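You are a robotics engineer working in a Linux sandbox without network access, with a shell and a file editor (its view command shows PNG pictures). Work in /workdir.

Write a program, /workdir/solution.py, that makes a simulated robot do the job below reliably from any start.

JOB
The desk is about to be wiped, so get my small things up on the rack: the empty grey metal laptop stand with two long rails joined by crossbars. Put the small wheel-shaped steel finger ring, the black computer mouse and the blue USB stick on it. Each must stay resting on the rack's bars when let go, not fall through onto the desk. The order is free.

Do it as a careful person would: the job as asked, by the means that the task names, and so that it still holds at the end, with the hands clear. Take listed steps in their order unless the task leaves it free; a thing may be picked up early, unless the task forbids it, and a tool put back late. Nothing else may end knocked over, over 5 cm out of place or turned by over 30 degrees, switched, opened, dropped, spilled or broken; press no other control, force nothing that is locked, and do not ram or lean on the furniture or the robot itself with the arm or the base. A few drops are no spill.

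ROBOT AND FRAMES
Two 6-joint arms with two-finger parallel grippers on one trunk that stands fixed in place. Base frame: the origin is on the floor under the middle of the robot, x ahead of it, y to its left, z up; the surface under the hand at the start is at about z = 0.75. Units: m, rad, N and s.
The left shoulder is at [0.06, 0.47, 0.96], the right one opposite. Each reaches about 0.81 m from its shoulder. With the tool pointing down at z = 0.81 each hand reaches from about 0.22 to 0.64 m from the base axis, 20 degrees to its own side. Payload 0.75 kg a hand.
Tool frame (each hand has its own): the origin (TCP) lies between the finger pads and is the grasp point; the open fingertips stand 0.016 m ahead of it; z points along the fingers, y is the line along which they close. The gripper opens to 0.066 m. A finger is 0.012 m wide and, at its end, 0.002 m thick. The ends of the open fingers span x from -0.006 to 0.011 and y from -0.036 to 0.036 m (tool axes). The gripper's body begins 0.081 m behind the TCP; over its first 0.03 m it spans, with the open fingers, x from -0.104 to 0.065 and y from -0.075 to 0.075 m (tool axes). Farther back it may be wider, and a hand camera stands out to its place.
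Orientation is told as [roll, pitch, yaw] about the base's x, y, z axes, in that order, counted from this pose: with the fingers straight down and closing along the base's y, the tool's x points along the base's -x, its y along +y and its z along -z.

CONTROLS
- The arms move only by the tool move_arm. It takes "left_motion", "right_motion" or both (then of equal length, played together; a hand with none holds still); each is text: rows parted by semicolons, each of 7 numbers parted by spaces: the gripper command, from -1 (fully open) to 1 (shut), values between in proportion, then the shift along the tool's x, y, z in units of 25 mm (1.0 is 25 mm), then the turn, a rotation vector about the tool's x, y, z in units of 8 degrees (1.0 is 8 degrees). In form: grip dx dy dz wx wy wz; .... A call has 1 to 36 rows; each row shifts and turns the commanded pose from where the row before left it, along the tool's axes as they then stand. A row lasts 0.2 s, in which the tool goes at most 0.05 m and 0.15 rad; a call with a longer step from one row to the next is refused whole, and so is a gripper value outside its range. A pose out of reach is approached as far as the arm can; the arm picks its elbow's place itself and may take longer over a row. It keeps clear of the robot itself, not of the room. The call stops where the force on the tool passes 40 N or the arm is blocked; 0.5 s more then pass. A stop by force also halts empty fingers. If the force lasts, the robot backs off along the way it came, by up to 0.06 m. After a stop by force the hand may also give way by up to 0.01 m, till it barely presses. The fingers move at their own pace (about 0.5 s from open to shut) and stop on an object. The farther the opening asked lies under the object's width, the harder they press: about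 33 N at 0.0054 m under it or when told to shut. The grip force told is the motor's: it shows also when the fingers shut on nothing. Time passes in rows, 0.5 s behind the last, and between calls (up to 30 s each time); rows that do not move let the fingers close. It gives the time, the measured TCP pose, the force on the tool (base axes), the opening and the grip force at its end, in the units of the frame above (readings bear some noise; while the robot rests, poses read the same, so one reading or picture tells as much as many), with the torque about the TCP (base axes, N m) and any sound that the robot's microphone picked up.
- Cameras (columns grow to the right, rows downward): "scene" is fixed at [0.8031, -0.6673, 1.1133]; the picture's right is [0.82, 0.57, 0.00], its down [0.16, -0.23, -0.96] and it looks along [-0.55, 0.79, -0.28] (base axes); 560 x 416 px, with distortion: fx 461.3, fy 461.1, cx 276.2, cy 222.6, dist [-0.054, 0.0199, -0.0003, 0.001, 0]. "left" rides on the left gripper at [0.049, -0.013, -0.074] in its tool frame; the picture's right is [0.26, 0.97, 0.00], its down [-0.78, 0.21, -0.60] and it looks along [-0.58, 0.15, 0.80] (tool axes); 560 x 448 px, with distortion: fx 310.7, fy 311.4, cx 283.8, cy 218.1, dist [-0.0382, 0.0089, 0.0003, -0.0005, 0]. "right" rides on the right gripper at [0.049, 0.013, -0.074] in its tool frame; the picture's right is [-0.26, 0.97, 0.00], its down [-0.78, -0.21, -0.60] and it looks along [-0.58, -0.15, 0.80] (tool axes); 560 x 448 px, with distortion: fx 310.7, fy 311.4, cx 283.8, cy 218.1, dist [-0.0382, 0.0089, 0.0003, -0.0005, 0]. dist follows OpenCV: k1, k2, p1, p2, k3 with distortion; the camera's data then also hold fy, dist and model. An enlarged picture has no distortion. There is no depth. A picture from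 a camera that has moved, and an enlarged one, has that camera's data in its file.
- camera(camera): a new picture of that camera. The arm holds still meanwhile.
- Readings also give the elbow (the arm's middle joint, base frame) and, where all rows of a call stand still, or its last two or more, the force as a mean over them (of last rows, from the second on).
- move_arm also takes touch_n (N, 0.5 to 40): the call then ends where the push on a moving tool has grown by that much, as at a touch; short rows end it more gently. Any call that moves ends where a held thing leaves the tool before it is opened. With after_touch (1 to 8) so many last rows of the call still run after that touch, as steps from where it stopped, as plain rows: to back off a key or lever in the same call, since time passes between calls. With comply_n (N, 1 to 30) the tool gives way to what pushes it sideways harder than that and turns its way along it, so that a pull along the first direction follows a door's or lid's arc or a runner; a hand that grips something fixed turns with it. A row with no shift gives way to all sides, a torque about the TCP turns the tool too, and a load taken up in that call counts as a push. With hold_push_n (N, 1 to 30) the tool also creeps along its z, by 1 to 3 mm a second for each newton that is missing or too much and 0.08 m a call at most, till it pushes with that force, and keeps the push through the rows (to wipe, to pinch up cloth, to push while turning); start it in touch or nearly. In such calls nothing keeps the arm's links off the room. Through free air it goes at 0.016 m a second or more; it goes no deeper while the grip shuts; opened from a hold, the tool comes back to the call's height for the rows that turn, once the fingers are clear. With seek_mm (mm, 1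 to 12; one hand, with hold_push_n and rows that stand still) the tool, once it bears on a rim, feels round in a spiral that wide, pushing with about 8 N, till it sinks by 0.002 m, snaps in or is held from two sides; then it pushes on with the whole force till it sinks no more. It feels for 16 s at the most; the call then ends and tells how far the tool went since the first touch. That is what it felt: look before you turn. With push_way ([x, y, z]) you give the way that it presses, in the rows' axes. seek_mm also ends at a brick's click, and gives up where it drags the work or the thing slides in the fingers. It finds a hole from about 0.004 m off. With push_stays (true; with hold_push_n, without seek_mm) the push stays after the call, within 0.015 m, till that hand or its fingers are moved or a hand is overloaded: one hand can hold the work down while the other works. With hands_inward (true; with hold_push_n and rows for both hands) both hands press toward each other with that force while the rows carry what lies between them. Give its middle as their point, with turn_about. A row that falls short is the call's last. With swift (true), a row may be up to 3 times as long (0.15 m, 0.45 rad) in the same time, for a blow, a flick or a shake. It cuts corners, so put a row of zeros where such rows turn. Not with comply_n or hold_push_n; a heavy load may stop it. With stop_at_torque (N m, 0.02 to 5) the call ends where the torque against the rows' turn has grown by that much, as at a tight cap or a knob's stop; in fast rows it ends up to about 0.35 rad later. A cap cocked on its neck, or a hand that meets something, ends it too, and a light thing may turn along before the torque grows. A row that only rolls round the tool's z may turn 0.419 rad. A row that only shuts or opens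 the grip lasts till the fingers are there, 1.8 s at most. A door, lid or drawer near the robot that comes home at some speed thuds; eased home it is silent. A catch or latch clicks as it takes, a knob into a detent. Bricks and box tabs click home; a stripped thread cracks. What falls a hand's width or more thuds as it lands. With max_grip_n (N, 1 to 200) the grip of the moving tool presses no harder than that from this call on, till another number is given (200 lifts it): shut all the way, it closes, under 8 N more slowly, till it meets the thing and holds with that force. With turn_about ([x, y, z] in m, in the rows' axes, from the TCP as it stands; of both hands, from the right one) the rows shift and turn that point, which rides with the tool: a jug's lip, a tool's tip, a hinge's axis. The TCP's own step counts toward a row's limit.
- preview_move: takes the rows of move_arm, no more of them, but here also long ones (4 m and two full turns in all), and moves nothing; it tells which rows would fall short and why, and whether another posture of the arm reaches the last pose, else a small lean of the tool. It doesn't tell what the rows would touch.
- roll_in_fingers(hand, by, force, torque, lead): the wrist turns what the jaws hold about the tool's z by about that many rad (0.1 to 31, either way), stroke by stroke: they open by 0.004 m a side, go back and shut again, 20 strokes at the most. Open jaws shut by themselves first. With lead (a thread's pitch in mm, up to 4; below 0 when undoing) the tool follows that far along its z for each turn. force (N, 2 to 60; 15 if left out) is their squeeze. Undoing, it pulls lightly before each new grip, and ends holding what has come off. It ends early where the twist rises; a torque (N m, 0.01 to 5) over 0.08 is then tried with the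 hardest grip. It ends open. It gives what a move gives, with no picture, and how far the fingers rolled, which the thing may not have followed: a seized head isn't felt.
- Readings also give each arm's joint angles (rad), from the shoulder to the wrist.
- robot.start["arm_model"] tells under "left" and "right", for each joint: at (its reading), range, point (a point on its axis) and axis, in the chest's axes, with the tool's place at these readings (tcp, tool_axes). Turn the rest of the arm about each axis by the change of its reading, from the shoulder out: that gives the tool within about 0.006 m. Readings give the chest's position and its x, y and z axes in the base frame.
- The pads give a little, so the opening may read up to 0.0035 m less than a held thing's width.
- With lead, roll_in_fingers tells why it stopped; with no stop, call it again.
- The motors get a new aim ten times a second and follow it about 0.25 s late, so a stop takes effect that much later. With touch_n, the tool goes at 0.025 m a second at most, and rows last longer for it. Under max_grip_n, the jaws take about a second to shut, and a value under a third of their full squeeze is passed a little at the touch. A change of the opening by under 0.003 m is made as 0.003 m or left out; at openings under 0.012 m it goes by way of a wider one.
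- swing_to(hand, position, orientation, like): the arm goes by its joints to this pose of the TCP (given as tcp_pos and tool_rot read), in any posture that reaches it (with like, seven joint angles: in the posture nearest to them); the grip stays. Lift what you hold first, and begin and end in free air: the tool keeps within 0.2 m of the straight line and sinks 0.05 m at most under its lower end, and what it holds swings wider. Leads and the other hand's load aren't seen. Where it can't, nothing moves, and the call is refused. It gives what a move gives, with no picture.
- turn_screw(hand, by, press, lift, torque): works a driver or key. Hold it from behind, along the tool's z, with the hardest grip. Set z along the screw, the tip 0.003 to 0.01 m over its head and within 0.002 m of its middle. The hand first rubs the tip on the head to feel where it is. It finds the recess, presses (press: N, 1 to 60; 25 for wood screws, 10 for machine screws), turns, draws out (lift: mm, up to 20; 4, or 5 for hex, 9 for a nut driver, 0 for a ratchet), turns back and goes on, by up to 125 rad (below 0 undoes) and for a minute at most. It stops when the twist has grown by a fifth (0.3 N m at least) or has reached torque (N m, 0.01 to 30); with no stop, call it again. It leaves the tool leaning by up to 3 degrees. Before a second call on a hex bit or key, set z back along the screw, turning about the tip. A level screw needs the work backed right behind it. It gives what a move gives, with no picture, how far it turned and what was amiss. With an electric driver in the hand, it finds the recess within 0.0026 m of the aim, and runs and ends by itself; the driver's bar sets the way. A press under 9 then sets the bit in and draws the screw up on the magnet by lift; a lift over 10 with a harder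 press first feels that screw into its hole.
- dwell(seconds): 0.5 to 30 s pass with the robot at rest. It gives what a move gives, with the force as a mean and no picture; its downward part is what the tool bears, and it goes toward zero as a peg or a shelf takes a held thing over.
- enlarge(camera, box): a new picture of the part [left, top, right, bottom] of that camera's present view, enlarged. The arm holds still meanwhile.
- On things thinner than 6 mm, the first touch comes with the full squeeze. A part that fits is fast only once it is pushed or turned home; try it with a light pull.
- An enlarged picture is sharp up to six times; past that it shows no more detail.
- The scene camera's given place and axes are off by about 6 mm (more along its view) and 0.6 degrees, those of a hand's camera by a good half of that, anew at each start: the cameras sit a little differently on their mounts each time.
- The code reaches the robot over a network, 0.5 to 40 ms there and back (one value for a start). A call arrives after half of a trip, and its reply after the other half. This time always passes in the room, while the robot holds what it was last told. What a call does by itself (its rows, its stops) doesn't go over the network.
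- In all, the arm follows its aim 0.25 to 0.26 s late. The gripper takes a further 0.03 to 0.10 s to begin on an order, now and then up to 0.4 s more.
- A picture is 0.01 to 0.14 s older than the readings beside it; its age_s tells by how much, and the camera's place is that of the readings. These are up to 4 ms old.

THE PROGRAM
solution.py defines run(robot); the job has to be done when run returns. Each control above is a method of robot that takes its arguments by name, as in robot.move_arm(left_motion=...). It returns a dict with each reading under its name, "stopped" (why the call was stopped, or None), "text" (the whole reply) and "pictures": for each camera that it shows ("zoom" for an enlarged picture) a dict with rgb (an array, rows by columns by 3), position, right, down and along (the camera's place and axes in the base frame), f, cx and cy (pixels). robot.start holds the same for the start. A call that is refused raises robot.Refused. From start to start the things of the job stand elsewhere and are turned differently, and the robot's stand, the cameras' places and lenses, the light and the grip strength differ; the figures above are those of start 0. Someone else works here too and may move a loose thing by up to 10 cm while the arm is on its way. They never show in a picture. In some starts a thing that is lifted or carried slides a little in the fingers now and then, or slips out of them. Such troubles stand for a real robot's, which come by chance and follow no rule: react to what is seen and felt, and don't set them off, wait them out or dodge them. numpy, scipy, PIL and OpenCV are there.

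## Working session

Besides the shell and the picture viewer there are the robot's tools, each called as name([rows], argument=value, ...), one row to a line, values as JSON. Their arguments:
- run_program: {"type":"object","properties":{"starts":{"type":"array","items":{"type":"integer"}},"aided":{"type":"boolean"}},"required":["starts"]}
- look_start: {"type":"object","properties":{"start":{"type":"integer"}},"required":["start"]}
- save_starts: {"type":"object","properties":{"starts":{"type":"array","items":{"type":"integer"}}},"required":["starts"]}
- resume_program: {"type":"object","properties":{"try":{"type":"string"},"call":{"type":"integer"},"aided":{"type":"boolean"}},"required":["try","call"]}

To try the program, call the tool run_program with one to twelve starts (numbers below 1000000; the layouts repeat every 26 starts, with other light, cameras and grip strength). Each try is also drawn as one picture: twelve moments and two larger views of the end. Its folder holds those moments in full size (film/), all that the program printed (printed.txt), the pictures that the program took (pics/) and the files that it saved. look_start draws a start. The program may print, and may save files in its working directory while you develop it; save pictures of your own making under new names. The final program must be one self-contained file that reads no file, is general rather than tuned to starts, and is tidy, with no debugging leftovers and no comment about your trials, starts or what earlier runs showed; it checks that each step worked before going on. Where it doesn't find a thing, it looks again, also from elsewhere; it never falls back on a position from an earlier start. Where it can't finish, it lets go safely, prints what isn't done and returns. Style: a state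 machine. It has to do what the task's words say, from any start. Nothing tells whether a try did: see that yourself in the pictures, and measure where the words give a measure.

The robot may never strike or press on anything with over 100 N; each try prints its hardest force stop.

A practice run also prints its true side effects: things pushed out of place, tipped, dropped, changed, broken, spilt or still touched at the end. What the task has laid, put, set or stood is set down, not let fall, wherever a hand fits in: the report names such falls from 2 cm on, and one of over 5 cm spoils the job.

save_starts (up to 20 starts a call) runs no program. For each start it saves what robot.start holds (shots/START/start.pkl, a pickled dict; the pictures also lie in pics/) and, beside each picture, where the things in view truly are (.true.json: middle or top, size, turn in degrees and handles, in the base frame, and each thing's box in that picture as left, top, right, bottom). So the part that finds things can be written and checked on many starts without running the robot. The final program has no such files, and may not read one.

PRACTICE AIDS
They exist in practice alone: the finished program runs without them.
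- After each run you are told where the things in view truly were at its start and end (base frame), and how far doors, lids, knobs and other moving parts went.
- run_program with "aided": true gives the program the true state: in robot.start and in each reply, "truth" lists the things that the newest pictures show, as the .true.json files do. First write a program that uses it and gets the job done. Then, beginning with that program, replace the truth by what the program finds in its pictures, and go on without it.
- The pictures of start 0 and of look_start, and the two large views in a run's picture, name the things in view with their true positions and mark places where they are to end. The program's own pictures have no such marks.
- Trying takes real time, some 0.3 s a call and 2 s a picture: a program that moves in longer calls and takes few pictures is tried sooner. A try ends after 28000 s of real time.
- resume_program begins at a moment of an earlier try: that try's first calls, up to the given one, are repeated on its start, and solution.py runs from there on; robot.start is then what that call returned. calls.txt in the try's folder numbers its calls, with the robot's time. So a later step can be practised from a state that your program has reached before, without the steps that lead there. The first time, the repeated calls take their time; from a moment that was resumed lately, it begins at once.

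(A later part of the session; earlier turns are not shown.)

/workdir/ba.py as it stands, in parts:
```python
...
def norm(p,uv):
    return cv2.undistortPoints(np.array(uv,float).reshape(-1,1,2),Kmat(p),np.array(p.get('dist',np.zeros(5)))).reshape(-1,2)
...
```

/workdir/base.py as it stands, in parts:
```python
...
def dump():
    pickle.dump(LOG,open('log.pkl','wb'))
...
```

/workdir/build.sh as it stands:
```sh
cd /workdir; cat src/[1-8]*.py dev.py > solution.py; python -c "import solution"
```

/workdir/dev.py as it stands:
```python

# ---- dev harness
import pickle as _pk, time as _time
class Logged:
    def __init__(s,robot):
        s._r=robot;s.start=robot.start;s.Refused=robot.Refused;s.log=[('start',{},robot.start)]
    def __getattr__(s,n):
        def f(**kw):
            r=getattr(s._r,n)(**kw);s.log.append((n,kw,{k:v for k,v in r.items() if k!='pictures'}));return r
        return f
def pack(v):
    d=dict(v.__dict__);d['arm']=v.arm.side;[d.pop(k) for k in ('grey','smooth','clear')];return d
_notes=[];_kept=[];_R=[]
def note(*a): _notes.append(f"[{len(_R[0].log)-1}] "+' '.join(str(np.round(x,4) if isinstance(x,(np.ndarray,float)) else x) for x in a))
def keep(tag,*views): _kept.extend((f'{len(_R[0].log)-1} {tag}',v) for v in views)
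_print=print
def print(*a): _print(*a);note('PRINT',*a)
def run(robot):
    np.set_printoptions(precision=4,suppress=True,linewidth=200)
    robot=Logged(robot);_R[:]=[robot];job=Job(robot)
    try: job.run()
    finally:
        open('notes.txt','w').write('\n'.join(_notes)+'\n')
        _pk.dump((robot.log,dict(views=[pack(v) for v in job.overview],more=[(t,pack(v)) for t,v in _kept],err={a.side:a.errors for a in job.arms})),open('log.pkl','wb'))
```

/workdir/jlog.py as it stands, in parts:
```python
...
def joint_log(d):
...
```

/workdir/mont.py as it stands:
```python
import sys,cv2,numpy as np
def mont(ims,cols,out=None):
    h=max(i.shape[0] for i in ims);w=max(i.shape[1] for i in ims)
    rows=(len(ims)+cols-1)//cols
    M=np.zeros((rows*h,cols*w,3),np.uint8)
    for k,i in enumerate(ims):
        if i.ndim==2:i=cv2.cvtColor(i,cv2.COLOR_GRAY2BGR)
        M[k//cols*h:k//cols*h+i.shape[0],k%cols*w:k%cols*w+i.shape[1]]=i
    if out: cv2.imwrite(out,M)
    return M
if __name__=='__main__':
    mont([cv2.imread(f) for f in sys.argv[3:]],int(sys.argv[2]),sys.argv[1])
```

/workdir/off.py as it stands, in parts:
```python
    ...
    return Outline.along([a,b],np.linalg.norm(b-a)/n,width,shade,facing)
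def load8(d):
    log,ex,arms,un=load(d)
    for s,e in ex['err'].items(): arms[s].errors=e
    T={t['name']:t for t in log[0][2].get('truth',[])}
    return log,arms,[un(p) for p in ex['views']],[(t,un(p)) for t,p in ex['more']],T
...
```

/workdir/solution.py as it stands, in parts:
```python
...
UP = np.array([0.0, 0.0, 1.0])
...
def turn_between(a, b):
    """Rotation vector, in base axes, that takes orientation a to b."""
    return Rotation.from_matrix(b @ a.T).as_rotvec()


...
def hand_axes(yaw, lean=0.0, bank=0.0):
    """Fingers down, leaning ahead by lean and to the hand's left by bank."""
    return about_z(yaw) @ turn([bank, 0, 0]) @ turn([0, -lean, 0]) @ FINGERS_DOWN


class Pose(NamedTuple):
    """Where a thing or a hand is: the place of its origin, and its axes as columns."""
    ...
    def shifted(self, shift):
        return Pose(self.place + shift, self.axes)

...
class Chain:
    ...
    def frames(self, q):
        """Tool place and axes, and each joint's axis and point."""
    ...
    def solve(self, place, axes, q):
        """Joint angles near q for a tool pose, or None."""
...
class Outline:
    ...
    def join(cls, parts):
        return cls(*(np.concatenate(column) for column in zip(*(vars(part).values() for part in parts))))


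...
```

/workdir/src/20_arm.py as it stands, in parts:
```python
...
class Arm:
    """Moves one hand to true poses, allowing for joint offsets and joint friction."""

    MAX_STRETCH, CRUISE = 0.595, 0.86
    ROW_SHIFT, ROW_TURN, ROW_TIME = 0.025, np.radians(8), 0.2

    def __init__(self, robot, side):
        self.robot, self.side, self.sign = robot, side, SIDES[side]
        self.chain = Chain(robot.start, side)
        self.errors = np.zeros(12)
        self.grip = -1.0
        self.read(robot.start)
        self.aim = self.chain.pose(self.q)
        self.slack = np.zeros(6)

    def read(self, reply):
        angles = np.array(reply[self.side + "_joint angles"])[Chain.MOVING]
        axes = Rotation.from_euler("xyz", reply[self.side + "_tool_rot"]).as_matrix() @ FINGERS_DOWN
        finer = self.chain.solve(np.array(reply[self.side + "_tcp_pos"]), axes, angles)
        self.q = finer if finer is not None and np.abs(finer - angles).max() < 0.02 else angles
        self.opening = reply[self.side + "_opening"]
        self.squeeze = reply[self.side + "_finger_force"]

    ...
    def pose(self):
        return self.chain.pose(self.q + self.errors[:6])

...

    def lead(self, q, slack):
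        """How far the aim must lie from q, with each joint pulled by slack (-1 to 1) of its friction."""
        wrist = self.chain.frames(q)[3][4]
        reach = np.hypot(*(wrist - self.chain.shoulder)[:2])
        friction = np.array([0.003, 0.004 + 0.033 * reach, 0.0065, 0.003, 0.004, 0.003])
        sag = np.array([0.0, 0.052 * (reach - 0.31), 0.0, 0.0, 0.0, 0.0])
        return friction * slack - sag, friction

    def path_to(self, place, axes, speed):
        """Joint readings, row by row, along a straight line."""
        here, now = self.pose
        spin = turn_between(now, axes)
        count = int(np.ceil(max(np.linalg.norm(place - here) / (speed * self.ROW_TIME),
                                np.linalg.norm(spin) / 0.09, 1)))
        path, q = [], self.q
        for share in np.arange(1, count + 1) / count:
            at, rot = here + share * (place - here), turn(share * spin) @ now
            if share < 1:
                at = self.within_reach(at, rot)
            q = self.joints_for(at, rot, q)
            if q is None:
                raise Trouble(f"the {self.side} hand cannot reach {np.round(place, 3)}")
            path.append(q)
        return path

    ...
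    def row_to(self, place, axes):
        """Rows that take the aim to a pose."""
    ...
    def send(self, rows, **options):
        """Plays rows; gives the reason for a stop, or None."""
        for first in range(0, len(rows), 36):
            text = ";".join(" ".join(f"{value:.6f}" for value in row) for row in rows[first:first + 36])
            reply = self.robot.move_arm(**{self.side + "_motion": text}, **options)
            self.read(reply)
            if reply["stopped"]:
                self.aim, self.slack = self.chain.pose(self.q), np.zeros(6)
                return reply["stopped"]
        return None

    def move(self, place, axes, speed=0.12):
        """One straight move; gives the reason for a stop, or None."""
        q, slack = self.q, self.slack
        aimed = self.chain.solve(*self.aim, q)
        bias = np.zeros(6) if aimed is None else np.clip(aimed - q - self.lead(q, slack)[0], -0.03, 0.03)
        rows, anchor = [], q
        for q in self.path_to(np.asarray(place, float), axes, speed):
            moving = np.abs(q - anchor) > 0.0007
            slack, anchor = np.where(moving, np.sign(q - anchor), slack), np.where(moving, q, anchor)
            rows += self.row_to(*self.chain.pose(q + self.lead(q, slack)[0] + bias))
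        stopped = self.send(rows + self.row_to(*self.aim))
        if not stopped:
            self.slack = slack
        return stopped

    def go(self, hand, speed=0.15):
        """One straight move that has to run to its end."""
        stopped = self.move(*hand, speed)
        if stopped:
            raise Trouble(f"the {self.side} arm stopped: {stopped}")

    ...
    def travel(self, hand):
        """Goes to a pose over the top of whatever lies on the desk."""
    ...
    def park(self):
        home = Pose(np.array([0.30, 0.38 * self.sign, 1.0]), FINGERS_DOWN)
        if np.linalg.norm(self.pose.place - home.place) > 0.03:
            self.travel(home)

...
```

run_program(starts=[7], aided=true)

```text
start 7: the program ran to its end; ended at 92 s after 64 calls; force stops 0; side effects: none; picture: runs/011_start7/film.png
truly, at the start (base frame, m): steel finger ring middle [0.293, 0.17, 0.754], turned 132.0 degrees; laptop stand middle [0.431, -0.02, 0.766], turned -90.0 degrees; computer mouse middle [0.681, 0.149, 0.772], turned -73.0 degrees; usb stick middle [0.401, -0.293, 0.754], turned -89.0 degrees; forward-arrow key middle [0.61, 0.253, 0.778], slid to -0.0 (shut 0.0, open 0.004); down-arrow key middle [0.61, 0.275, 0.778], slid to -0.0 (shut 0.0, open 0.004); back-arrow key middle [0.61, 0.294, 0.778], slid to -0.0 (shut 0.0, open 0.004); page-down key middle [0.629, 0.253, 0.78], slid to -0.0 (shut 0.0, open 0.004); second control key middle [0.61, 0.313, 0.778], slid to -0.0 (shut 0.0, open 0.004); up-arrow key middle [0.629, 0.275, 0.78], slid to -0.0 (shut 0.0, open 0.004); earbud case lid middle [0.598, 0.026, 0.774], turned to -0.0 degrees (shut 0.0, open 105.0); function key middle [0.61, 0.332, 0.778], slid to -0.0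 (shut 0.0, open 0.004); second shift key middle [0.629, 0.302, 0.78], slid to -0.0 (shut 0.0, open 0.004); page-up key middle [0.648, 0.253, 0.781], slid to -0.0 (shut 0.0, open 0.004); earbud case middle [0.598, 0.026, 0.761], turned -85.0 degrees; wooden wrist rest middle [0.543, 0.4, 0.762], turned -90.0 degrees
truly, at the end (base frame, m): steel finger ring middle [0.293, 0.17, 0.754], turned 132.0 degrees; laptop stand middle [0.431, -0.02, 0.766], turned -90.0 degrees; computer mouse middle [0.681, 0.149, 0.772], turned -73.0 degrees; usb stick middle [0.401, -0.293, 0.754], turned -89.0 degrees; earbud case lid middle [0.598, 0.026, 0.774], turned to -0.0 degrees (shut 0.0, open 105.0); earbud case middle [0.598, 0.026, 0.761], turned -85.0 degrees; grey felt coaster middle [0.53, -0.22, 0.752], turned -90.0 degrees; forward-arrow key middle [0.61, 0.253, 0.778], slid to -0.0 (shut 0.0, open 0.004); page-down key middle [0.629, 0.253, 0.78], slid to -0.0 (shut 0.0, open 0.004); down-arrow key middle [0.61, 0.275, 0.778], slid to -0.0 (shut 0.0, open 0.004); page-up key middle [0.648, 0.253, 0.781], slid to -0.0 (shut 0.0, open 0.004); up-arrow key middle [0.629, 0.275, 0.78], slid to -0.0 (shut 0.0, open 0.004); mouse wheel middle [0.71, 0.158, 0.775], turned to -0.0 degrees (shut 0.0, open 360.0); back-arrow key middle [0.61, 0.294, 0.778], slid to -0.0 (shut 0.0, open 0.004); second mouse button middle [0.716, 0.145, 0.775], slid to -0.0 (shut 0.0, open 0.001); main mouse button middle [0.708, 0.172, 0.775], slid to -0.0 (shut 0.0, open 0.001)
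truly, parts that move: forward-arrow key slides from 0 (shut) to 4 (open) mm: -0 at the start, -0 to -0 on the way, -0 at the end; down-arrow key slides from 0 (shut) to 4 (open) mm: -0 at the start, -0 to -0 on the way, -0 at the end; back-arrow key slides from 0 (shut) to 4 (open) mm: -0 at the start, -0 to -0 on the way, -0 at the end; page-down key slides from 0 (shut) to 4 (open) mm: -0 at the start, -0 to -0 on the way, -0 at the end; second control key slides from 0 (shut) to 4 (open) mm: -0 at the start, -0 to -0 on the way, -0 at the end; up-arrow key slides from 0 (shut) to 4 (open) mm: -0 at the start, -0 to -0 on the way, -0 at the end; earbud case lid turns from 0 (shut) to 105 (open) degrees: -0 at the start, -0 to -0 on the way, -0 at the end; function key slides from 0 (shut) to 4 (open) mm: -0 at the start, -0 to -0 on the way, -0 at the end
```

```bash
cd /workdir; cat runs/011_start7/notes.txt; sh build.sh
```

```text
[2] far 0.5779 [ 0.5922  0.84    1.016  -0.4814  0.8478  1.1836]
[3] in     aim-q    0.2   -0.4    7.8   -8.1   -3.0    5.8 | err    1.0   -1.2    1.2
[4]        aim-q    0.3   -0.9    8.8   -8.3   -3.4    6.2 | err    1.1   -1.2    1.2
[5]        aim-q    0.5   -1.1    9.1   -8.5   -3.4    6.6 | err    1.2   -1.1    1.2
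[6]        aim-q    0.6   -1.8    9.9   -8.6   -3.4    6.7 | err    1.3   -1.1    1.0
[8] down15 aim-q    0.1    6.2    9.2  -10.0   -6.8    0.1 | err   -1.2    0.6    0.8
[9]        aim-q   -0.1    6.6    7.0   -9.2   -5.3   -1.1 | err   -1.4    0.6    0.4
[10]        aim-q    1.0    7.4    4.2  -12.9   -2.1    2.8 | err   -1.5    0.7   -0.1
[11]        aim-q    0.5    3.9    8.3  -11.8   -4.7    1.8 | err   -1.4    0.6   -1.0
[13] down10 aim-q   -0.3   10.2   -6.6  -16.3   -9.8    7.0 | err   -0.8   -0.4    3.1
[14]        aim-q   -0.4    9.3   -5.2  -16.5  -10.3    7.3 | err   -0.7   -0.5    3.0
[15]        aim-q    0.2   10.4   -7.6  -17.3   -7.1    7.9 | err   -0.6   -0.5    3.0
[16]        aim-q   -0.4    9.3   -6.8  -14.5   -6.2    5.8 | err   -0.4   -0.7    2.8
[18] y+2    aim-q   -0.6  -36.7    5.0  -13.6   -4.5    5.9 | err   -0.0   -0.1   -0.1
[19]        aim-q   -0.4  -36.1    4.6  -13.7   -4.5    6.1 | err   -0.0    0.0    0.1
[20]        aim-q   -0.2  -36.0    5.0  -14.1   -4.9    6.8 | err    0.1    0.1    0.3
[21]        aim-q    0.4  -33.9    1.8  -13.2   -2.3    6.4 | err    0.2    0.4    0.7
[23] x-2    aim-q    2.3  -36.1    2.7   -6.7   -3.2   -0.1 | err   -0.9   -1.7   -1.1
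[24]        aim-q    2.3  -35.3    1.9   -6.6   -3.2   -0.3 | err   -1.0   -1.7   -0.9
[25]        aim-q    2.1  -35.3    2.6   -6.8   -3.8   -0.0 | err   -1.0   -1.8   -0.7
[26]        aim-q    1.8  -33.5    0.6   -7.2   -2.9   -0.1 | err   -1.2   -2.0   -0.2
[28] up2    aim-q   -3.3  -33.3  -13.6    0.4    8.1   -6.2 | err    0.5    0.4   -0.3
[29]        aim-q   -2.8  -31.8  -15.5    1.6   11.3   -6.3 | err    0.9    0.5    0.3
[30]        aim-q   -1.7  -31.3  -14.4    0.4   10.3   -4.1 | err    1.3    1.0    0.9
[31]        aim-q   -2.1  -29.7  -13.3    1.1    8.2   -5.4 | err    1.4    0.9    2.3
[34] mid 0.544 [ 0.9742  0.7054  1.0336 -0.1012  1.3509  0.9936]
[35] in     aim-q   -1.4   11.9    1.4    5.1    0.1   -2.5 | err    2.8    2.4   -1.6
[36]        aim-q   -0.8    9.6    4.2    3.7   -3.6   -1.5 | err    2.7    2.6   -2.1
[37]        aim-q   -1.0   10.2    2.4    3.7   -2.5   -1.8 | err    2.5    2.7   -2.3
[38]        aim-q   -0.7    8.2    3.1    4.0   -3.3   -1.6 | err    2.6    3.0   -3.2
[40] down15 aim-q    3.5    7.1    8.6   -1.9   -8.0    0.9 | err   -0.5   -1.1    1.1
[41]        aim-q    3.0    6.0    9.2   -0.8   -9.1    2.0 | err   -0.6   -1.0    0.7
[42]        aim-q    2.7    5.2    9.6   -0.8   -8.8    1.6 | err   -0.7   -1.2    0.4
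[43]        aim-q    2.6    5.7    6.9   -0.7   -6.6    1.3 | err   -0.9   -1.0   -0.1
[45] down10 aim-q   -1.4    3.0   14.3    5.3   -6.1   -2.2 | err    2.1   -1.0    1.0
[46]        aim-q   -1.2    3.1   12.7    5.4   -4.6   -2.2 | err    2.1   -0.8    0.6
[47]        aim-q   -1.6    3.8    9.0    5.5   -1.6   -2.9 | err    1.7   -0.6   -0.1
[48]        aim-q   -0.7    1.8   11.0    5.4   -5.2   -1.9 | err    1.9    0.0   -0.6
[50] y+2    aim-q    2.1  -35.6    5.6    2.3   -0.7   -0.2 | err   -0.9   -0.9    2.0
[51]        aim-q    1.9  -35.2    5.4    2.3   -1.0   -0.3 | err   -1.0   -0.9    2.2
[52]        aim-q    1.5  -34.3    4.3    3.3   -0.3   -1.1 | err   -1.1   -0.9    2.4
[53]        aim-q    1.4  -33.2    3.7    2.1    0.9   -0.7 | err   -1.2   -1.2    2.8
[55] x-2    aim-q    1.2    0.6    4.5    3.5    1.0    2.1 | err    0.5    3.5   -5.3
[56]        aim-q    1.4   -0.2    6.0    3.5    0.4    2.4 | err    0.7    3.4   -5.3
[57]        aim-q    1.5   -0.3    6.5    3.4   -0.0    2.6 | err    0.8    3.4   -5.2
[58]        aim-q    1.7   -1.2    7.8    3.4   -0.5    2.8 | err    1.0    3.3   -5.3
[60] up2    aim-q    2.3  -36.6   11.1    4.3   -7.9   -1.1 | err   -0.3   -2.5    5.4
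[61]        aim-q    2.3  -35.9   10.2    4.3   -7.6   -1.2 | err   -0.4   -2.4    5.5
[62]        aim-q    2.5  -34.2    7.6    3.1   -5.1   -0.6 | err   -0.5   -2.4    5.7
[63]        aim-q    1.6  -33.0    7.4    4.0   -5.6   -1.8 | err   -0.8   -2.6    6.3
```

```bash
cd /workdir; python - <<'EOF'
a=open('/workdir/src/20_arm.py').read()
i=a.index("    def lead(self");j=a.index("    def path_to(self")
a=a[:i]+'''    def lead(self, q, way):
        """How far the joints' aims are expected to lie from q when they come to rest moving that way."""
        wrist = self.chain.frames(q)[3][4]
        reach = np.hypot(*(wrist - self.chain.shoulder)[:2])
        friction = np.array([0.003, 0.003 + 0.029 * reach, 0.007, 0.003, 0.004, 0.003])
        sag = np.array([0.0, 0.052 * (reach - 0.31), 0.0, 0.0, 0.0, 0.0])
        return friction * way - sag

'''+a[j:]
i=a.index("    def move(self");j=a.index("    def go(self")
a=a[:i]+'''    def follow(self, path):
        """Runs through joint readings, learning how far each joint trails; gives the reason for a stop, or None."""
        resting = self.chain.solve(*self.aim, self.q)
        resting = self.q if resting is None else resting
        rows, anchor, way = [], self.q, np.zeros(6)
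        for q in path:
            moving = np.abs(q - anchor) > self.DEAD_BAND
            way, anchor = np.where(moving, np.sign(q - anchor), way), np.where(moving, q, anchor)
            aims = np.where(way == 0, resting, q + self.lead(q, way) + np.where(way > 0, *self.trailing))
            rows += self.row_to(*self.chain.pose(aims))
        stopped = self.send(rows + self.row_to(*self.aim))
        if not stopped:
            beyond = np.clip(aims - self.q - self.lead(self.q, way), -0.025, 0.025)
            self.trailing = np.where([way > 0, way < 0], beyond, self.trailing)
            self.way = np.where(way == 0, self.way, way)
        return stopped

    def move(self, place, axes, speed=0.12):
        return self.follow(self.path_to(np.asarray(place, float), axes, speed))

    def nudge(self, hand):
        """A short move that trades a little turn of the hand for not reversing stiff joints."""
        place, axes, joint_axes, points = self.chain.frames(self.q + self.errors[:6])
        scale = np.r_[[0.0005] * 3, [0.012] * 3]
        slope = np.vstack([np.cross(joint_axes, place - points).T, joint_axes.T]) / scale[:, None]
        miss = np.r_[hand.place - place, turn_between(axes, hand.axes)] / scale
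        options = []
        for free in itertools.product((0, 1), repeat=3):
            step = np.linalg.lstsq(slope * np.r_[free, 1, 1, 1], miss, rcond=None)[0] * np.r_[free, 1, 1, 1]
            doubt = (step * self.way < 0) * np.linalg.norm(slope, axis=0) * self.REVERSAL
            options.append((np.sum((slope @ step - miss) ** 2) + np.sum(doubt ** 2), step))
        step = min(options, key=lambda option: option[0])[1]
        return self.follow([self.q + step * share for share in (0.5, 1.0)])

'''+a[j:]
a=a.replace("        self.slack = np.zeros(6)\n","        self.way, self.trailing = np.zeros(6), np.zeros((2, 6))\n")
a=a.replace("self.aim, self.slack = self.chain.pose(self.q), np.zeros(6)","self.aim, self.way = self.chain.pose(self.q), np.zeros(6)")
a=a.replace("    ROW_SHIFT,","    DEAD_BAND = np.array([0.0005, 0.0008, 0.001, 0.0015, 0.0015, 0.003])\n    REVERSAL = np.array([0.001, 0.004, 0.004, 0.002, 0.002, 0.0])\n    ROW_SHIFT,")
open('/workdir/src/20_arm.py','w').write(a)
EOF
cat > exp2.py <<'EOF'
def run(robot):
    robot=Logged(robot);_R[:]=[robot];L=Arm(robot,'left');R=Arm(robot,'right');R.park()
    f=lambda x:' '.join(f'{v*1000:4.1f}' for v in x)
    PS=[([0.665,0.17,0.825],(0.3,0.6,-0.17)),([0.39,0.03,0.84],(0,0.1,0)),([0.28,0.28,0.84],(0,-0.1,0)),([0.6,0.2,0.84],(0.3,0.3,-0.08)),([0.45,-0.05,0.84],(-0.2,0.55,-0.17)),([0.36,0.12,0.84],(1.0,0.0,0))]
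    for mode in (0,1):
      for p,o in PS:
        P=Pose(np.array(p),hand_axes(*o));L.travel(P.shifted(-0.06*P.axes[:,2]));out=[]
        for i,(h,sp) in enumerate(((0.025,.05),(0.012,.03),(0.004,.02),(0,.02),(0,.02),(0,.02))):
            g=P.shifted(h*UP)
            if mode and i>1: L.nudge(g)
            else: L.go(g,sp)
            out.append(f(L.pose.place-g.place))
            if i==0: L.read(robot.dwell(seconds=2))
        note(mode,' | '.join(out),'rot',round(np.degrees(np.linalg.norm(turn_between(L.pose.axes,P.axes))),1))
    open('notes.txt','w').write('\n'.join(_notes)+'\n')
EOF
cat src/[1-8]*.py dev.py exp2.py > solution.py
```

```text
(no output)
```

run_program(starts=[7], aided=true)

```text
start 7: the program ran to its end; ended at 170 s after 108 calls; force stops 0; side effects: none; picture: runs/012_start7/film.png
truly, at the start (base frame, m): steel finger ring middle [0.293, 0.17, 0.754], turned 132.0 degrees; laptop stand middle [0.431, -0.02, 0.766], turned -90.0 degrees; computer mouse middle [0.681, 0.149, 0.772], turned -73.0 degrees; usb stick middle [0.401, -0.293, 0.754], turned -89.0 degrees; forward-arrow key middle [0.61, 0.253, 0.778], slid to -0.0 (shut 0.0, open 0.004); down-arrow key middle [0.61, 0.275, 0.778], slid to -0.0 (shut 0.0, open 0.004); back-arrow key middle [0.61, 0.294, 0.778], slid to -0.0 (shut 0.0, open 0.004); page-down key middle [0.629, 0.253, 0.78], slid to -0.0 (shut 0.0, open 0.004); second control key middle [0.61, 0.313, 0.778], slid to -0.0 (shut 0.0, open 0.004); up-arrow key middle [0.629, 0.275, 0.78], slid to -0.0 (shut 0.0, open 0.004); earbud case lid middle [0.598, 0.026, 0.774], turned to -0.0 degrees (shut 0.0, open 105.0); function key middle [0.61, 0.332, 0.778], slid to -0.0 (shut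 0.0, open 0.004); second shift key middle [0.629, 0.302, 0.78], slid to -0.0 (shut 0.0, open 0.004); page-up key middle [0.648, 0.253, 0.781], slid to -0.0 (shut 0.0, open 0.004); earbud case middle [0.598, 0.026, 0.761], turned -85.0 degrees; wooden wrist rest middle [0.543, 0.4, 0.762], turned -90.0 degrees
truly, at the end (base frame, m): steel finger ring middle [0.293, 0.17, 0.754], turned 132.0 degrees; laptop stand middle [0.431, -0.02, 0.766], turned -90.0 degrees; computer mouse middle [0.681, 0.149, 0.772], turned -73.0 degrees; usb stick middle [0.401, -0.293, 0.754], turned -89.0 degrees; earbud case lid middle [0.598, 0.026, 0.774], turned to -0.0 degrees (shut 0.0, open 105.0); earbud case middle [0.598, 0.026, 0.761], turned -85.0 degrees; forward-arrow key middle [0.61, 0.253, 0.778], slid to -0.0 (shut 0.0, open 0.004); down-arrow key middle [0.61, 0.275, 0.778], slid to -0.0 (shut 0.0, open 0.004); page-down key middle [0.629, 0.253, 0.78], slid to -0.0 (shut 0.0, open 0.004); back-arrow key middle [0.61, 0.294, 0.778], slid to -0.0 (shut 0.0, open 0.004); up-arrow key middle [0.629, 0.275, 0.78], slid to -0.0 (shut 0.0, open 0.004); page-up key middle [0.648, 0.253, 0.781], slid to -0.0 (shut 0.0, open 0.004); second control key middle [0.61, 0.313, 0.778], slid to -0.0 (shut 0.0, open 0.004); second shift key middle [0.629, 0.302, 0.78], slid to -0.0 (shut 0.0, open 0.004); function key middle [0.61, 0.332, 0.778], slid to -0.0 (shut 0.0, open 0.004); enter key middle [0.648, 0.287, 0.781], slid to -0.0 (shut 0.0, open 0.004)
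truly, parts that move: forward-arrow key slides from 0 (shut) to 4 (open) mm: -0 at the start, -0 to -0 on the way, -0 at the end; down-arrow key slides from 0 (shut) to 4 (open) mm: -0 at the start, -0 to -0 on the way, -0 at the end; back-arrow key slides from 0 (shut) to 4 (open) mm: -0 at the start, -0 to -0 on the way, -0 at the end; page-down key slides from 0 (shut) to 4 (open) mm: -0 at the start, -0 to -0 on the way, -0 at the end; second control key slides from 0 (shut) to 4 (open) mm: -0 at the start, -0 to -0 on the way, -0 at the end; up-arrow key slides from 0 (shut) to 4 (open) mm: -0 at the start, -0 to -0 on the way, -0 at the end; earbud case lid turns from 0 (shut) to 105 (open) degrees: -0 at the start, -0 to -0 on the way, -0 at the end; function key slides from 0 (shut) to 4 (open) mm: -0 at the start, -0 to -0 on the way, -0 at the end
```

```bash
cd /workdir; cat runs/012_start7/notes.txt; sh build.sh
```

```text
[9] 0 -0.7 -2.3 -0.8 |  1.4 -1.1  7.1 | -0.8  0.0  1.1 | -4.0  2.2 -11.0 | -0.1  0.0 -1.8 |  0.4 -1.5  3.1 rot 0.1
[18] 0  0.9 -2.0  6.8 |  1.5  1.7 -1.0 |  0.7 -0.9 -0.2 | -0.6  1.0 -3.2 |  0.2 -0.4  0.0 |  1.7  0.1 -0.9 rot 0.3
[27] 0  0.9  0.4  2.4 |  0.4  0.4 -0.1 | -0.6 -1.0  0.0 |  0.3  0.8 -1.0 | -3.7  1.6 -0.7 | -4.0  2.3 -2.4 rot 0.9
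[36] 0 -5.0 -0.4 -0.6 | -0.0 -1.0 -1.2 |  0.4 -1.4  0.4 | -1.1  0.3 -1.9 | -0.2  0.0  0.8 | -0.1  0.0  0.4 rot 0.3
[45] 0  2.6  0.9  2.3 |  2.0 -3.1  9.0 | -2.1  1.2 -1.8 | -2.9  2.9 -6.0 | -0.0 -1.4  0.7 |  0.6 -1.5  2.1 rot 0.1
[54] 0  0.7 -1.2  0.4 |  0.1 -0.1 -0.1 |  0.1 -0.2 -0.8 |  0.7 -0.8  0.5 | -1.4  1.9 -1.7 | -2.7  3.4 -1.6 rot 1.0
[63] 1 -1.4 -0.9 -0.6 | -3.5  1.9 -8.2 | -1.3  1.6 -4.1 |  0.4 -0.6  0.7 | -0.5  1.0 -0.4 | -0.1  1.2 -0.3 rot 0.2
[72] 1  2.2 -2.1  5.5 |  0.5 -1.1 -0.6 |  2.1  1.2 -0.4 |  0.2  0.1 -0.0 |  0.1  0.3 -0.4 | -0.1  0.5 -0.8 rot 0.2
[81] 1  1.6 -1.6  0.8 | -1.2 -0.7 -0.4 | -0.2  0.7 -0.9 |  0.4 -0.2  1.0 | -0.1  0.2 -0.2 | -0.3  0.3 -0.5 rot 0.2
[90] 1 -0.0 -0.6 -0.7 |  1.3 -2.7  3.8 |  0.1 -0.1  0.2 |  0.3 -0.4  1.2 | -0.8  0.2 -1.3 | -0.5  0.3 -1.5 rot 0.7
[99] 1  1.7  2.8  2.4 |  2.0  2.2 -1.1 | -0.8 -0.5 -0.4 | -0.8 -0.9  1.7 |  0.8 -0.3  1.3 | -1.2 -0.7 -1.4 rot 0.6
[108] 1  0.4 -0.5  1.7 |  1.4  0.4  0.2 |  2.1  0.1  0.2 |  0.1  0.0  0.4 | -0.2  0.1  0.0 | -0.5  0.3 -0.4 rot 0.5
```

```bash
cd /workdir; sed -i "s/def load8(d):/def load8(d):\n    import os/" off.py; cat >> exp2.py <<'EOF'
    _pk.dump((robot.log,dict(views=[],more=[],err={})),open('log.pkl','wb'))
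EOF
head -12 runs/012_start7/calls.txt | cut -c1-250; ls runs/012_start7
```

```text
1 2.6 s move_arm
2 5.3 s move_arm
3 7.1 s move_arm
4 9.7 s dwell
5 11.0 s move_arm
6 12.5 s move_arm
7 13.7 s move_arm
8 15.0 s move_arm
9 16.0 s move_arm
10 17.1 s move_arm
11 20.1 s move_arm
12 21.6 s move_arm
calls.txt
film
film.png
notes.txt
pics
printed.txt
solution.py
```

```bash
cd /workdir; cat src/[1-8]*.py dev.py exp2.py > solution.py
```

```text
(no output)
```

run_program(starts=[7], aided=true)

```text
start 7: the program ran to its end; ended at 169 s after 108 calls; force stops 0; side effects: none; picture: runs/013_start7/film.png
truly, at the start (base frame, m): steel finger ring middle [0.293, 0.17, 0.754], turned 132.0 degrees; laptop stand middle [0.431, -0.02, 0.766], turned -90.0 degrees; computer mouse middle [0.681, 0.149, 0.772], turned -73.0 degrees; usb stick middle [0.401, -0.293, 0.754], turned -89.0 degrees; forward-arrow key middle [0.61, 0.253, 0.778], slid to -0.0 (shut 0.0, open 0.004); down-arrow key middle [0.61, 0.275, 0.778], slid to -0.0 (shut 0.0, open 0.004); back-arrow key middle [0.61, 0.294, 0.778], slid to -0.0 (shut 0.0, open 0.004); page-down key middle [0.629, 0.253, 0.78], slid to -0.0 (shut 0.0, open 0.004); second control key middle [0.61, 0.313, 0.778], slid to -0.0 (shut 0.0, open 0.004); up-arrow key middle [0.629, 0.275, 0.78], slid to -0.0 (shut 0.0, open 0.004); earbud case lid middle [0.598, 0.026, 0.774], turned to -0.0 degrees (shut 0.0, open 105.0); function key middle [0.61, 0.332, 0.778], slid to -0.0 (shut 0.0, open 0.004); second shift key middle [0.629, 0.302, 0.78], slid to -0.0 (shut 0.0, open 0.004); page-up key middle [0.648, 0.253, 0.781], slid to -0.0 (shut 0.0, open 0.004); earbud case middle [0.598, 0.026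, 0.761], turned -85.0 degrees; wooden wrist rest middle [0.543, 0.4, 0.762], turned -90.0 degrees
truly, at the end (base frame, m): steel finger ring middle [0.293, 0.17, 0.754], turned 132.0 degrees; laptop stand middle [0.431, -0.02, 0.766], turned -90.0 degrees; computer mouse middle [0.681, 0.149, 0.772], turned -73.0 degrees; usb stick middle [0.401, -0.293, 0.754], turned -89.0 degrees; earbud case lid middle [0.598, 0.026, 0.774], turned to -0.0 degrees (shut 0.0, open 105.0); earbud case middle [0.598, 0.026, 0.761], turned -85.0 degrees; forward-arrow key middle [0.61, 0.253, 0.778], slid to -0.0 (shut 0.0, open 0.004); down-arrow key middle [0.61, 0.275, 0.778], slid to -0.0 (shut 0.0, open 0.004); page-down key middle [0.629, 0.253, 0.78], slid to -0.0 (shut 0.0, open 0.004); back-arrow key middle [0.61, 0.294, 0.778], slid to -0.0 (shut 0.0, open 0.004); up-arrow key middle [0.629, 0.275, 0.78], slid to -0.0 (shut 0.0, open 0.004); page-up key middle [0.648, 0.253, 0.781], slid to -0.0 (shut 0.0, open 0.004); second control key middle [0.61, 0.313, 0.778], slid to -0.0 (shut 0.0, open 0.004); second shift key middle [0.629, 0.302, 0.78], slid to -0.0 (shut 0.0, open 0.004); function key middle [0.61, 0.332, 0.778], slid to -0.0 (shut 0.0, open 0.004); enter key middle [0.648, 0.287, 0.781], slid to -0.0 (shut 0.0, open 0.004)
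truly, parts that move: forward-arrow key slides from 0 (shut) to 4 (open) mm: -0 at the start, -0 to -0 on the way, -0 at the end; down-arrow key slides from 0 (shut) to 4 (open) mm: -0 at the start, -0 to -0 on the way, -0 at the end; back-arrow key slides from 0 (shut) to 4 (open) mm: -0 at the start, -0 to -0 on the way, -0 at the end; page-down key slides from 0 (shut) to 4 (open) mm: -0 at the start, -0 to -0 on the way, -0 at the end; second control key slides from 0 (shut) to 4 (open) mm: -0 at the start, -0 to -0 on the way, -0 at the end; up-arrow key slides from 0 (shut) to 4 (open) mm: -0 at the start, -0 to -0 on the way, -0 at the end; earbud case lid turns from 0 (shut) to 105 (open) degrees: -0 at the start, -0 to -0 on the way, -0 at the end; function key slides from 0 (shut) to 4 (open) mm: -0 at the start, -0 to -0 on the way, -0 at the end
```

```bash
cd /workdir; head -5 runs/013_start7/notes.txt; sh build.sh; python jlog.py 013_start7 2 18 37 45 55 60
```

```text
[9] 0 -0.7 -2.0 -0.6 |  1.7 -0.7  5.9 | -1.0  1.1  0.1 | -2.8  2.6 -7.8 |  1.1 -0.4  1.4 |  1.2 -0.6  1.8 rot 0.4
[18] 0 -2.8 -1.1 -2.0 |  1.3 -0.7 -0.1 |  1.5  1.3 -1.8 |  2.0  1.7  0.5 |  2.0  0.8 -0.5 | -1.4  0.4 -0.3 rot 0.3
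[27] 0  2.0 -2.8  3.0 |  0.6  2.2  0.3 |  1.3 -1.0  0.4 | -0.0  0.1  0.1 | -2.2  1.4 -0.6 | -1.6  1.4 -2.5 rot 0.7
[36] 0 -4.2 -2.1 -0.4 | -1.2  0.3 -2.6 | -0.6  0.4 -1.6 |  0.6 -0.9  0.4 | -0.8  1.3 -0.6 |  2.9 -0.3  4.4 rot 0.5
[45] 0  1.9 -0.1  2.2 |  0.1  0.7  2.8 | -1.7  0.4 -1.1 | -1.3 -1.5  2.2 | -0.5  0.4 -2.9 |  0.2  0.1 -1.5 rot 0.5
2 11 daim -140.8  573.1 -532.2 -498.0 -510.5 | dq -142.1  569.1 -529.7 -483.3 -503.7 | aim-q    1.2    4.0   -2.5  -14.7   -6.8
3  6 daim  -32.5  162.7 -235.2   53.0   57.5 | dq  -32.4  167.2 -243.9   51.3   51.6 | aim-q    1.1   -0.5    6.2  -13.0   -0.9
4 drift   -0.3    0.8   -2.1    0.7    0.6
4 drift   -1.5   -3.0    4.0    1.9   -1.7
5  4 daim   -0.0   12.8   21.2  -28.0  -36.2 | dq   -0.0    5.9   18.1  -28.4  -31.3 | aim-q    1.5    5.6   11.3  -13.3   -6.4
6  5 daim   -0.0   17.1   10.0   -5.1  -14.5 | dq    0.5   10.0   24.3  -11.8  -19.8 | aim-q    1.0   12.7   -2.9   -6.6   -1.1
7  3 daim   -0.0   12.9   -2.9   -2.9   -1.9 | dq    0.1   17.6    1.4   -3.8   -2.0 | aim-q    0.9    8.0   -7.3   -5.7   -0.9
8  4 daim    0.0  -46.4  -13.5    7.3   -0.0 | dq   -0.1   -1.1  -24.5    6.6    5.9 | aim-q    1.0  -37.3    3.7   -5.0   -6.9
9  2 daim    0.0   -3.5    4.3   -0.0    0.2 | dq    0.8    0.9   -2.8   -1.8    2.5 | aim-q    0.2  -41.7   10.7   -3.1   -9.2
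10  3 daim    0.0  -42.1  -37.2   24.5   73.1 | dq   -0.6  -42.1  -31.8   29.9   68.8 | aim-q    0.8  -41.7    5.3   -8.5   -4.8
11 12 daim  407.7 -234.2  282.0  357.1  423.8 | dq  412.9 -286.2  291.4  339.4  419.8 | aim-q   -4.5   10.4   -4.2    9.2   -0.9
12  5 daim  -11.0   47.4   39.4   16.3  -84.9 | dq  -12.6   48.1   30.0   19.8  -80.7 | aim-q   -3.0    9.7    5.2    5.7   -5.1
13 drift    0.4    0.5    1.1   -1.2    0.1
13 drift   -0.5   -3.0    1.3    0.3   -0.5
14  3 daim   -4.1   14.0   12.2  -16.7  -28.2 | dq   -2.1   19.2    1.4  -13.6  -23.7 | aim-q   -5.4    4.0   14.9    3.8   -9.6
15  4 daim   -2.4    4.1   19.4   11.7  -23.8 | dq   -6.5    6.9   20.0   11.2  -25.9 | aim-q   -1.3    1.1   14.2    4.3   -7.5
16  2 daim    0.9    2.1    3.9   -2.2   -7.5 | dq   -0.5    2.6    1.1   -1.9   -2.9 | aim-q    0.1    0.6   17.0    4.1  -12.1
17  2 daim    4.6   -0.0    2.8    0.0   -4.5 | dq    0.6    0.4    2.8    0.7   -8.1 | aim-q    4.2    0.2   17.0    3.3   -8.5
18  2 daim    4.0  -39.5    0.0   -0.0   11.2 | dq    5.2   -1.4    1.5    1.2    7.2 | aim-q    3.0  -38.0   15.4    2.1   -4.5
37  2 daim    0.0  -52.4  -19.4   10.3   38.7 | dq    5.0  -11.1  -17.8   -0.0   34.5 | aim-q   -1.1  -37.8   -6.5    0.3    1.6
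38 11 daim  529.3  -77.3  178.3 -235.2 -261.3 | dq  525.9 -118.9  178.2 -237.6 -258.2 | aim-q    2.3    3.9   -6.5    2.7   -1.5
39  6 daim  -36.6  142.3 -181.0   42.1   34.0 | dq  -34.8  146.1 -194.0   42.8   40.9 | aim-q    0.5    0.0    6.6    2.0   -8.4
40 drift    0.1    0.6   -1.7   -1.7   -1.0
40 drift    0.7   -1.9    0.3   -0.7   -0.3
41  4 daim    3.1   13.4   31.4   -8.1  -30.7 | dq    1.4   10.2   22.0   -6.2  -23.4 | aim-q    2.1    2.5   17.6    1.9  -14.8
42  4 daim    0.0   13.4   12.8   -7.5  -29.6 | dq    2.3   11.9   18.6  -10.5  -29.1 | aim-q   -0.3    4.1   11.8    4.8  -15.2
43  2 daim   -1.8    7.2   -8.0    0.0   -8.4 | dq   -0.2    1.5    2.6   -0.7  -15.2 | aim-q   -1.9    9.7    1.2    5.5   -8.4
44  2 daim   -2.4    5.7   -5.4   -0.0    6.8 | dq   -3.0    6.4    3.2    0.4   -3.4 | aim-q   -1.3    9.0   -7.4    5.1    1.8
45  2 daim    4.0   -0.0   -8.6   -0.0   10.2 | dq    0.1    6.0  -18.8    4.8   20.1 | aim-q    2.6    3.1    2.8    0.3   -8.2
55  2 daim    0.0  -70.8  -20.6    0.0   53.7 | dq    7.2  -39.0  -10.1   -0.5   44.0 | aim-q   -4.9  -23.6  -15.6    5.3   12.1
56 11 daim -265.6  372.9 -538.2 -497.8 -271.5 | dq -270.4  335.7 -532.2 -485.7 -263.8 | aim-q   -0.2   13.6  -21.6   -6.8    4.4
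57  6 daim  -38.6  170.6 -245.5   50.4   65.9 | dq  -37.9  171.4 -248.3   53.6   61.0 | aim-q   -0.9   12.8  -18.8   -9.9    9.3
58 drift   -0.6    4.2   -7.6   -1.5    3.8
59  4 daim   -0.0   16.5   42.3  -21.9  -33.1 | dq    0.4   16.3   26.1  -20.1  -20.9 | aim-q   -0.6    8.7    5.0  -10.3   -6.6
60  3 daim    0.0    6.8    1.7   -9.7  -26.0 | dq   -0.7   11.9   -1.0   -1.1  -18.0 | aim-q    0.1    3.5    7.6  -18.8  -14.7
```

```bash
cd /workdir; cat > t.py <<'EOF'
from jlog import *
for d in ('009_start0','009_start7','013_start7','008_start2','008_start9','008_start21'):
    E=[e for e in joint_log(d) if e['aim'] is not None and e['n']>=2 and e['side']=='left' and e['path'][-3] is not None]
    out=[]
    for j in range(6):
        A=[];y=[]
        for e in E:
            last=(e['path'][-2]-e['path'][-3])[j];dq=(e['q']-e['q0'])[j]
            if abs(dq)<0.006 or last*dq<=0: continue
            c=e['arm'].chain;reach=np.hypot(*(c.frames(e['q'])[3][4]-c.shoulder)[:2])
            w=np.sign(dq);A.append([1,w]+([reach-.45,w*(reach-.45)] if j in(1,2) else []));y.append((e['aim']-e['q'])[j])
        A=np.array(A);y=np.array(y)*1000;c=least_squares(lambda c:A@c-y,np.zeros(A.shape[1]),loss='soft_l1',f_scale=3).x
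        out.append(f"j{j} "+' '.join(f'{v:.1f}' for v in c)+f" ({np.median(np.abs(A@c-y))*1.48:.1f})")
    print(d,' | '.join(out))
EOF
python t.py
```

```text
009_start0 j0 -1.6 2.3 (2.8) | j1 -12.3 20.9 -87.1 37.7 (3.2) | j2 3.2 10.6 27.0 20.9 (7.6) | j3 7.6 0.2 (6.9) | j4 -2.7 6.5 (7.6) | j5 -6.5 4.1 (7.0)
009_start7 j0 1.3 1.5 (3.2) | j1 -5.8 19.3 -86.8 6.2 (3.9) | j2 -2.4 10.6 55.4 -51.0 (5.7) | j3 -4.0 1.3 (7.4) | j4 -3.8 4.1 (6.5) | j5 2.6 2.6 (4.7)
013_start7 j0 0.2 0.5 (3.1) | j1 -8.6 18.1 -66.8 37.8 (3.9) | j2 1.0 6.3 24.3 -17.5 (5.7) | j3 -3.2 4.4 (7.0) | j4 -2.3 3.9 (5.0) | j5 3.5 1.2 (3.6)
008_start2 j0 -0.2 3.0 (2.8) | j1 -13.6 19.8 -62.4 31.2 (1.0) | j2 4.5 8.8 37.6 -5.1 (2.6) | j3 1.8 2.0 (4.4) | j4 -5.3 5.5 (5.0) | j5 0.4 6.4 (5.6)
008_start9 j0 0.6 2.0 (2.9) | j1 -6.0 16.4 -50.6 27.8 (4.6) | j2 -1.0 9.1 53.9 -32.1 (8.1) | j3 -7.3 0.8 (5.1) | j4 -3.4 4.6 (6.9) | j5 2.7 6.5 (5.6)
008_start21 j0 0.1 2.1 (2.9) | j1 -7.1 19.2 -80.0 15.9 (3.3) | j2 0.9 6.2 43.0 -35.4 (3.3) | j3 -4.2 1.8 (4.4) | j4 -3.1 3.4 (3.9) | j5 2.5 5.0 (6.1)
```

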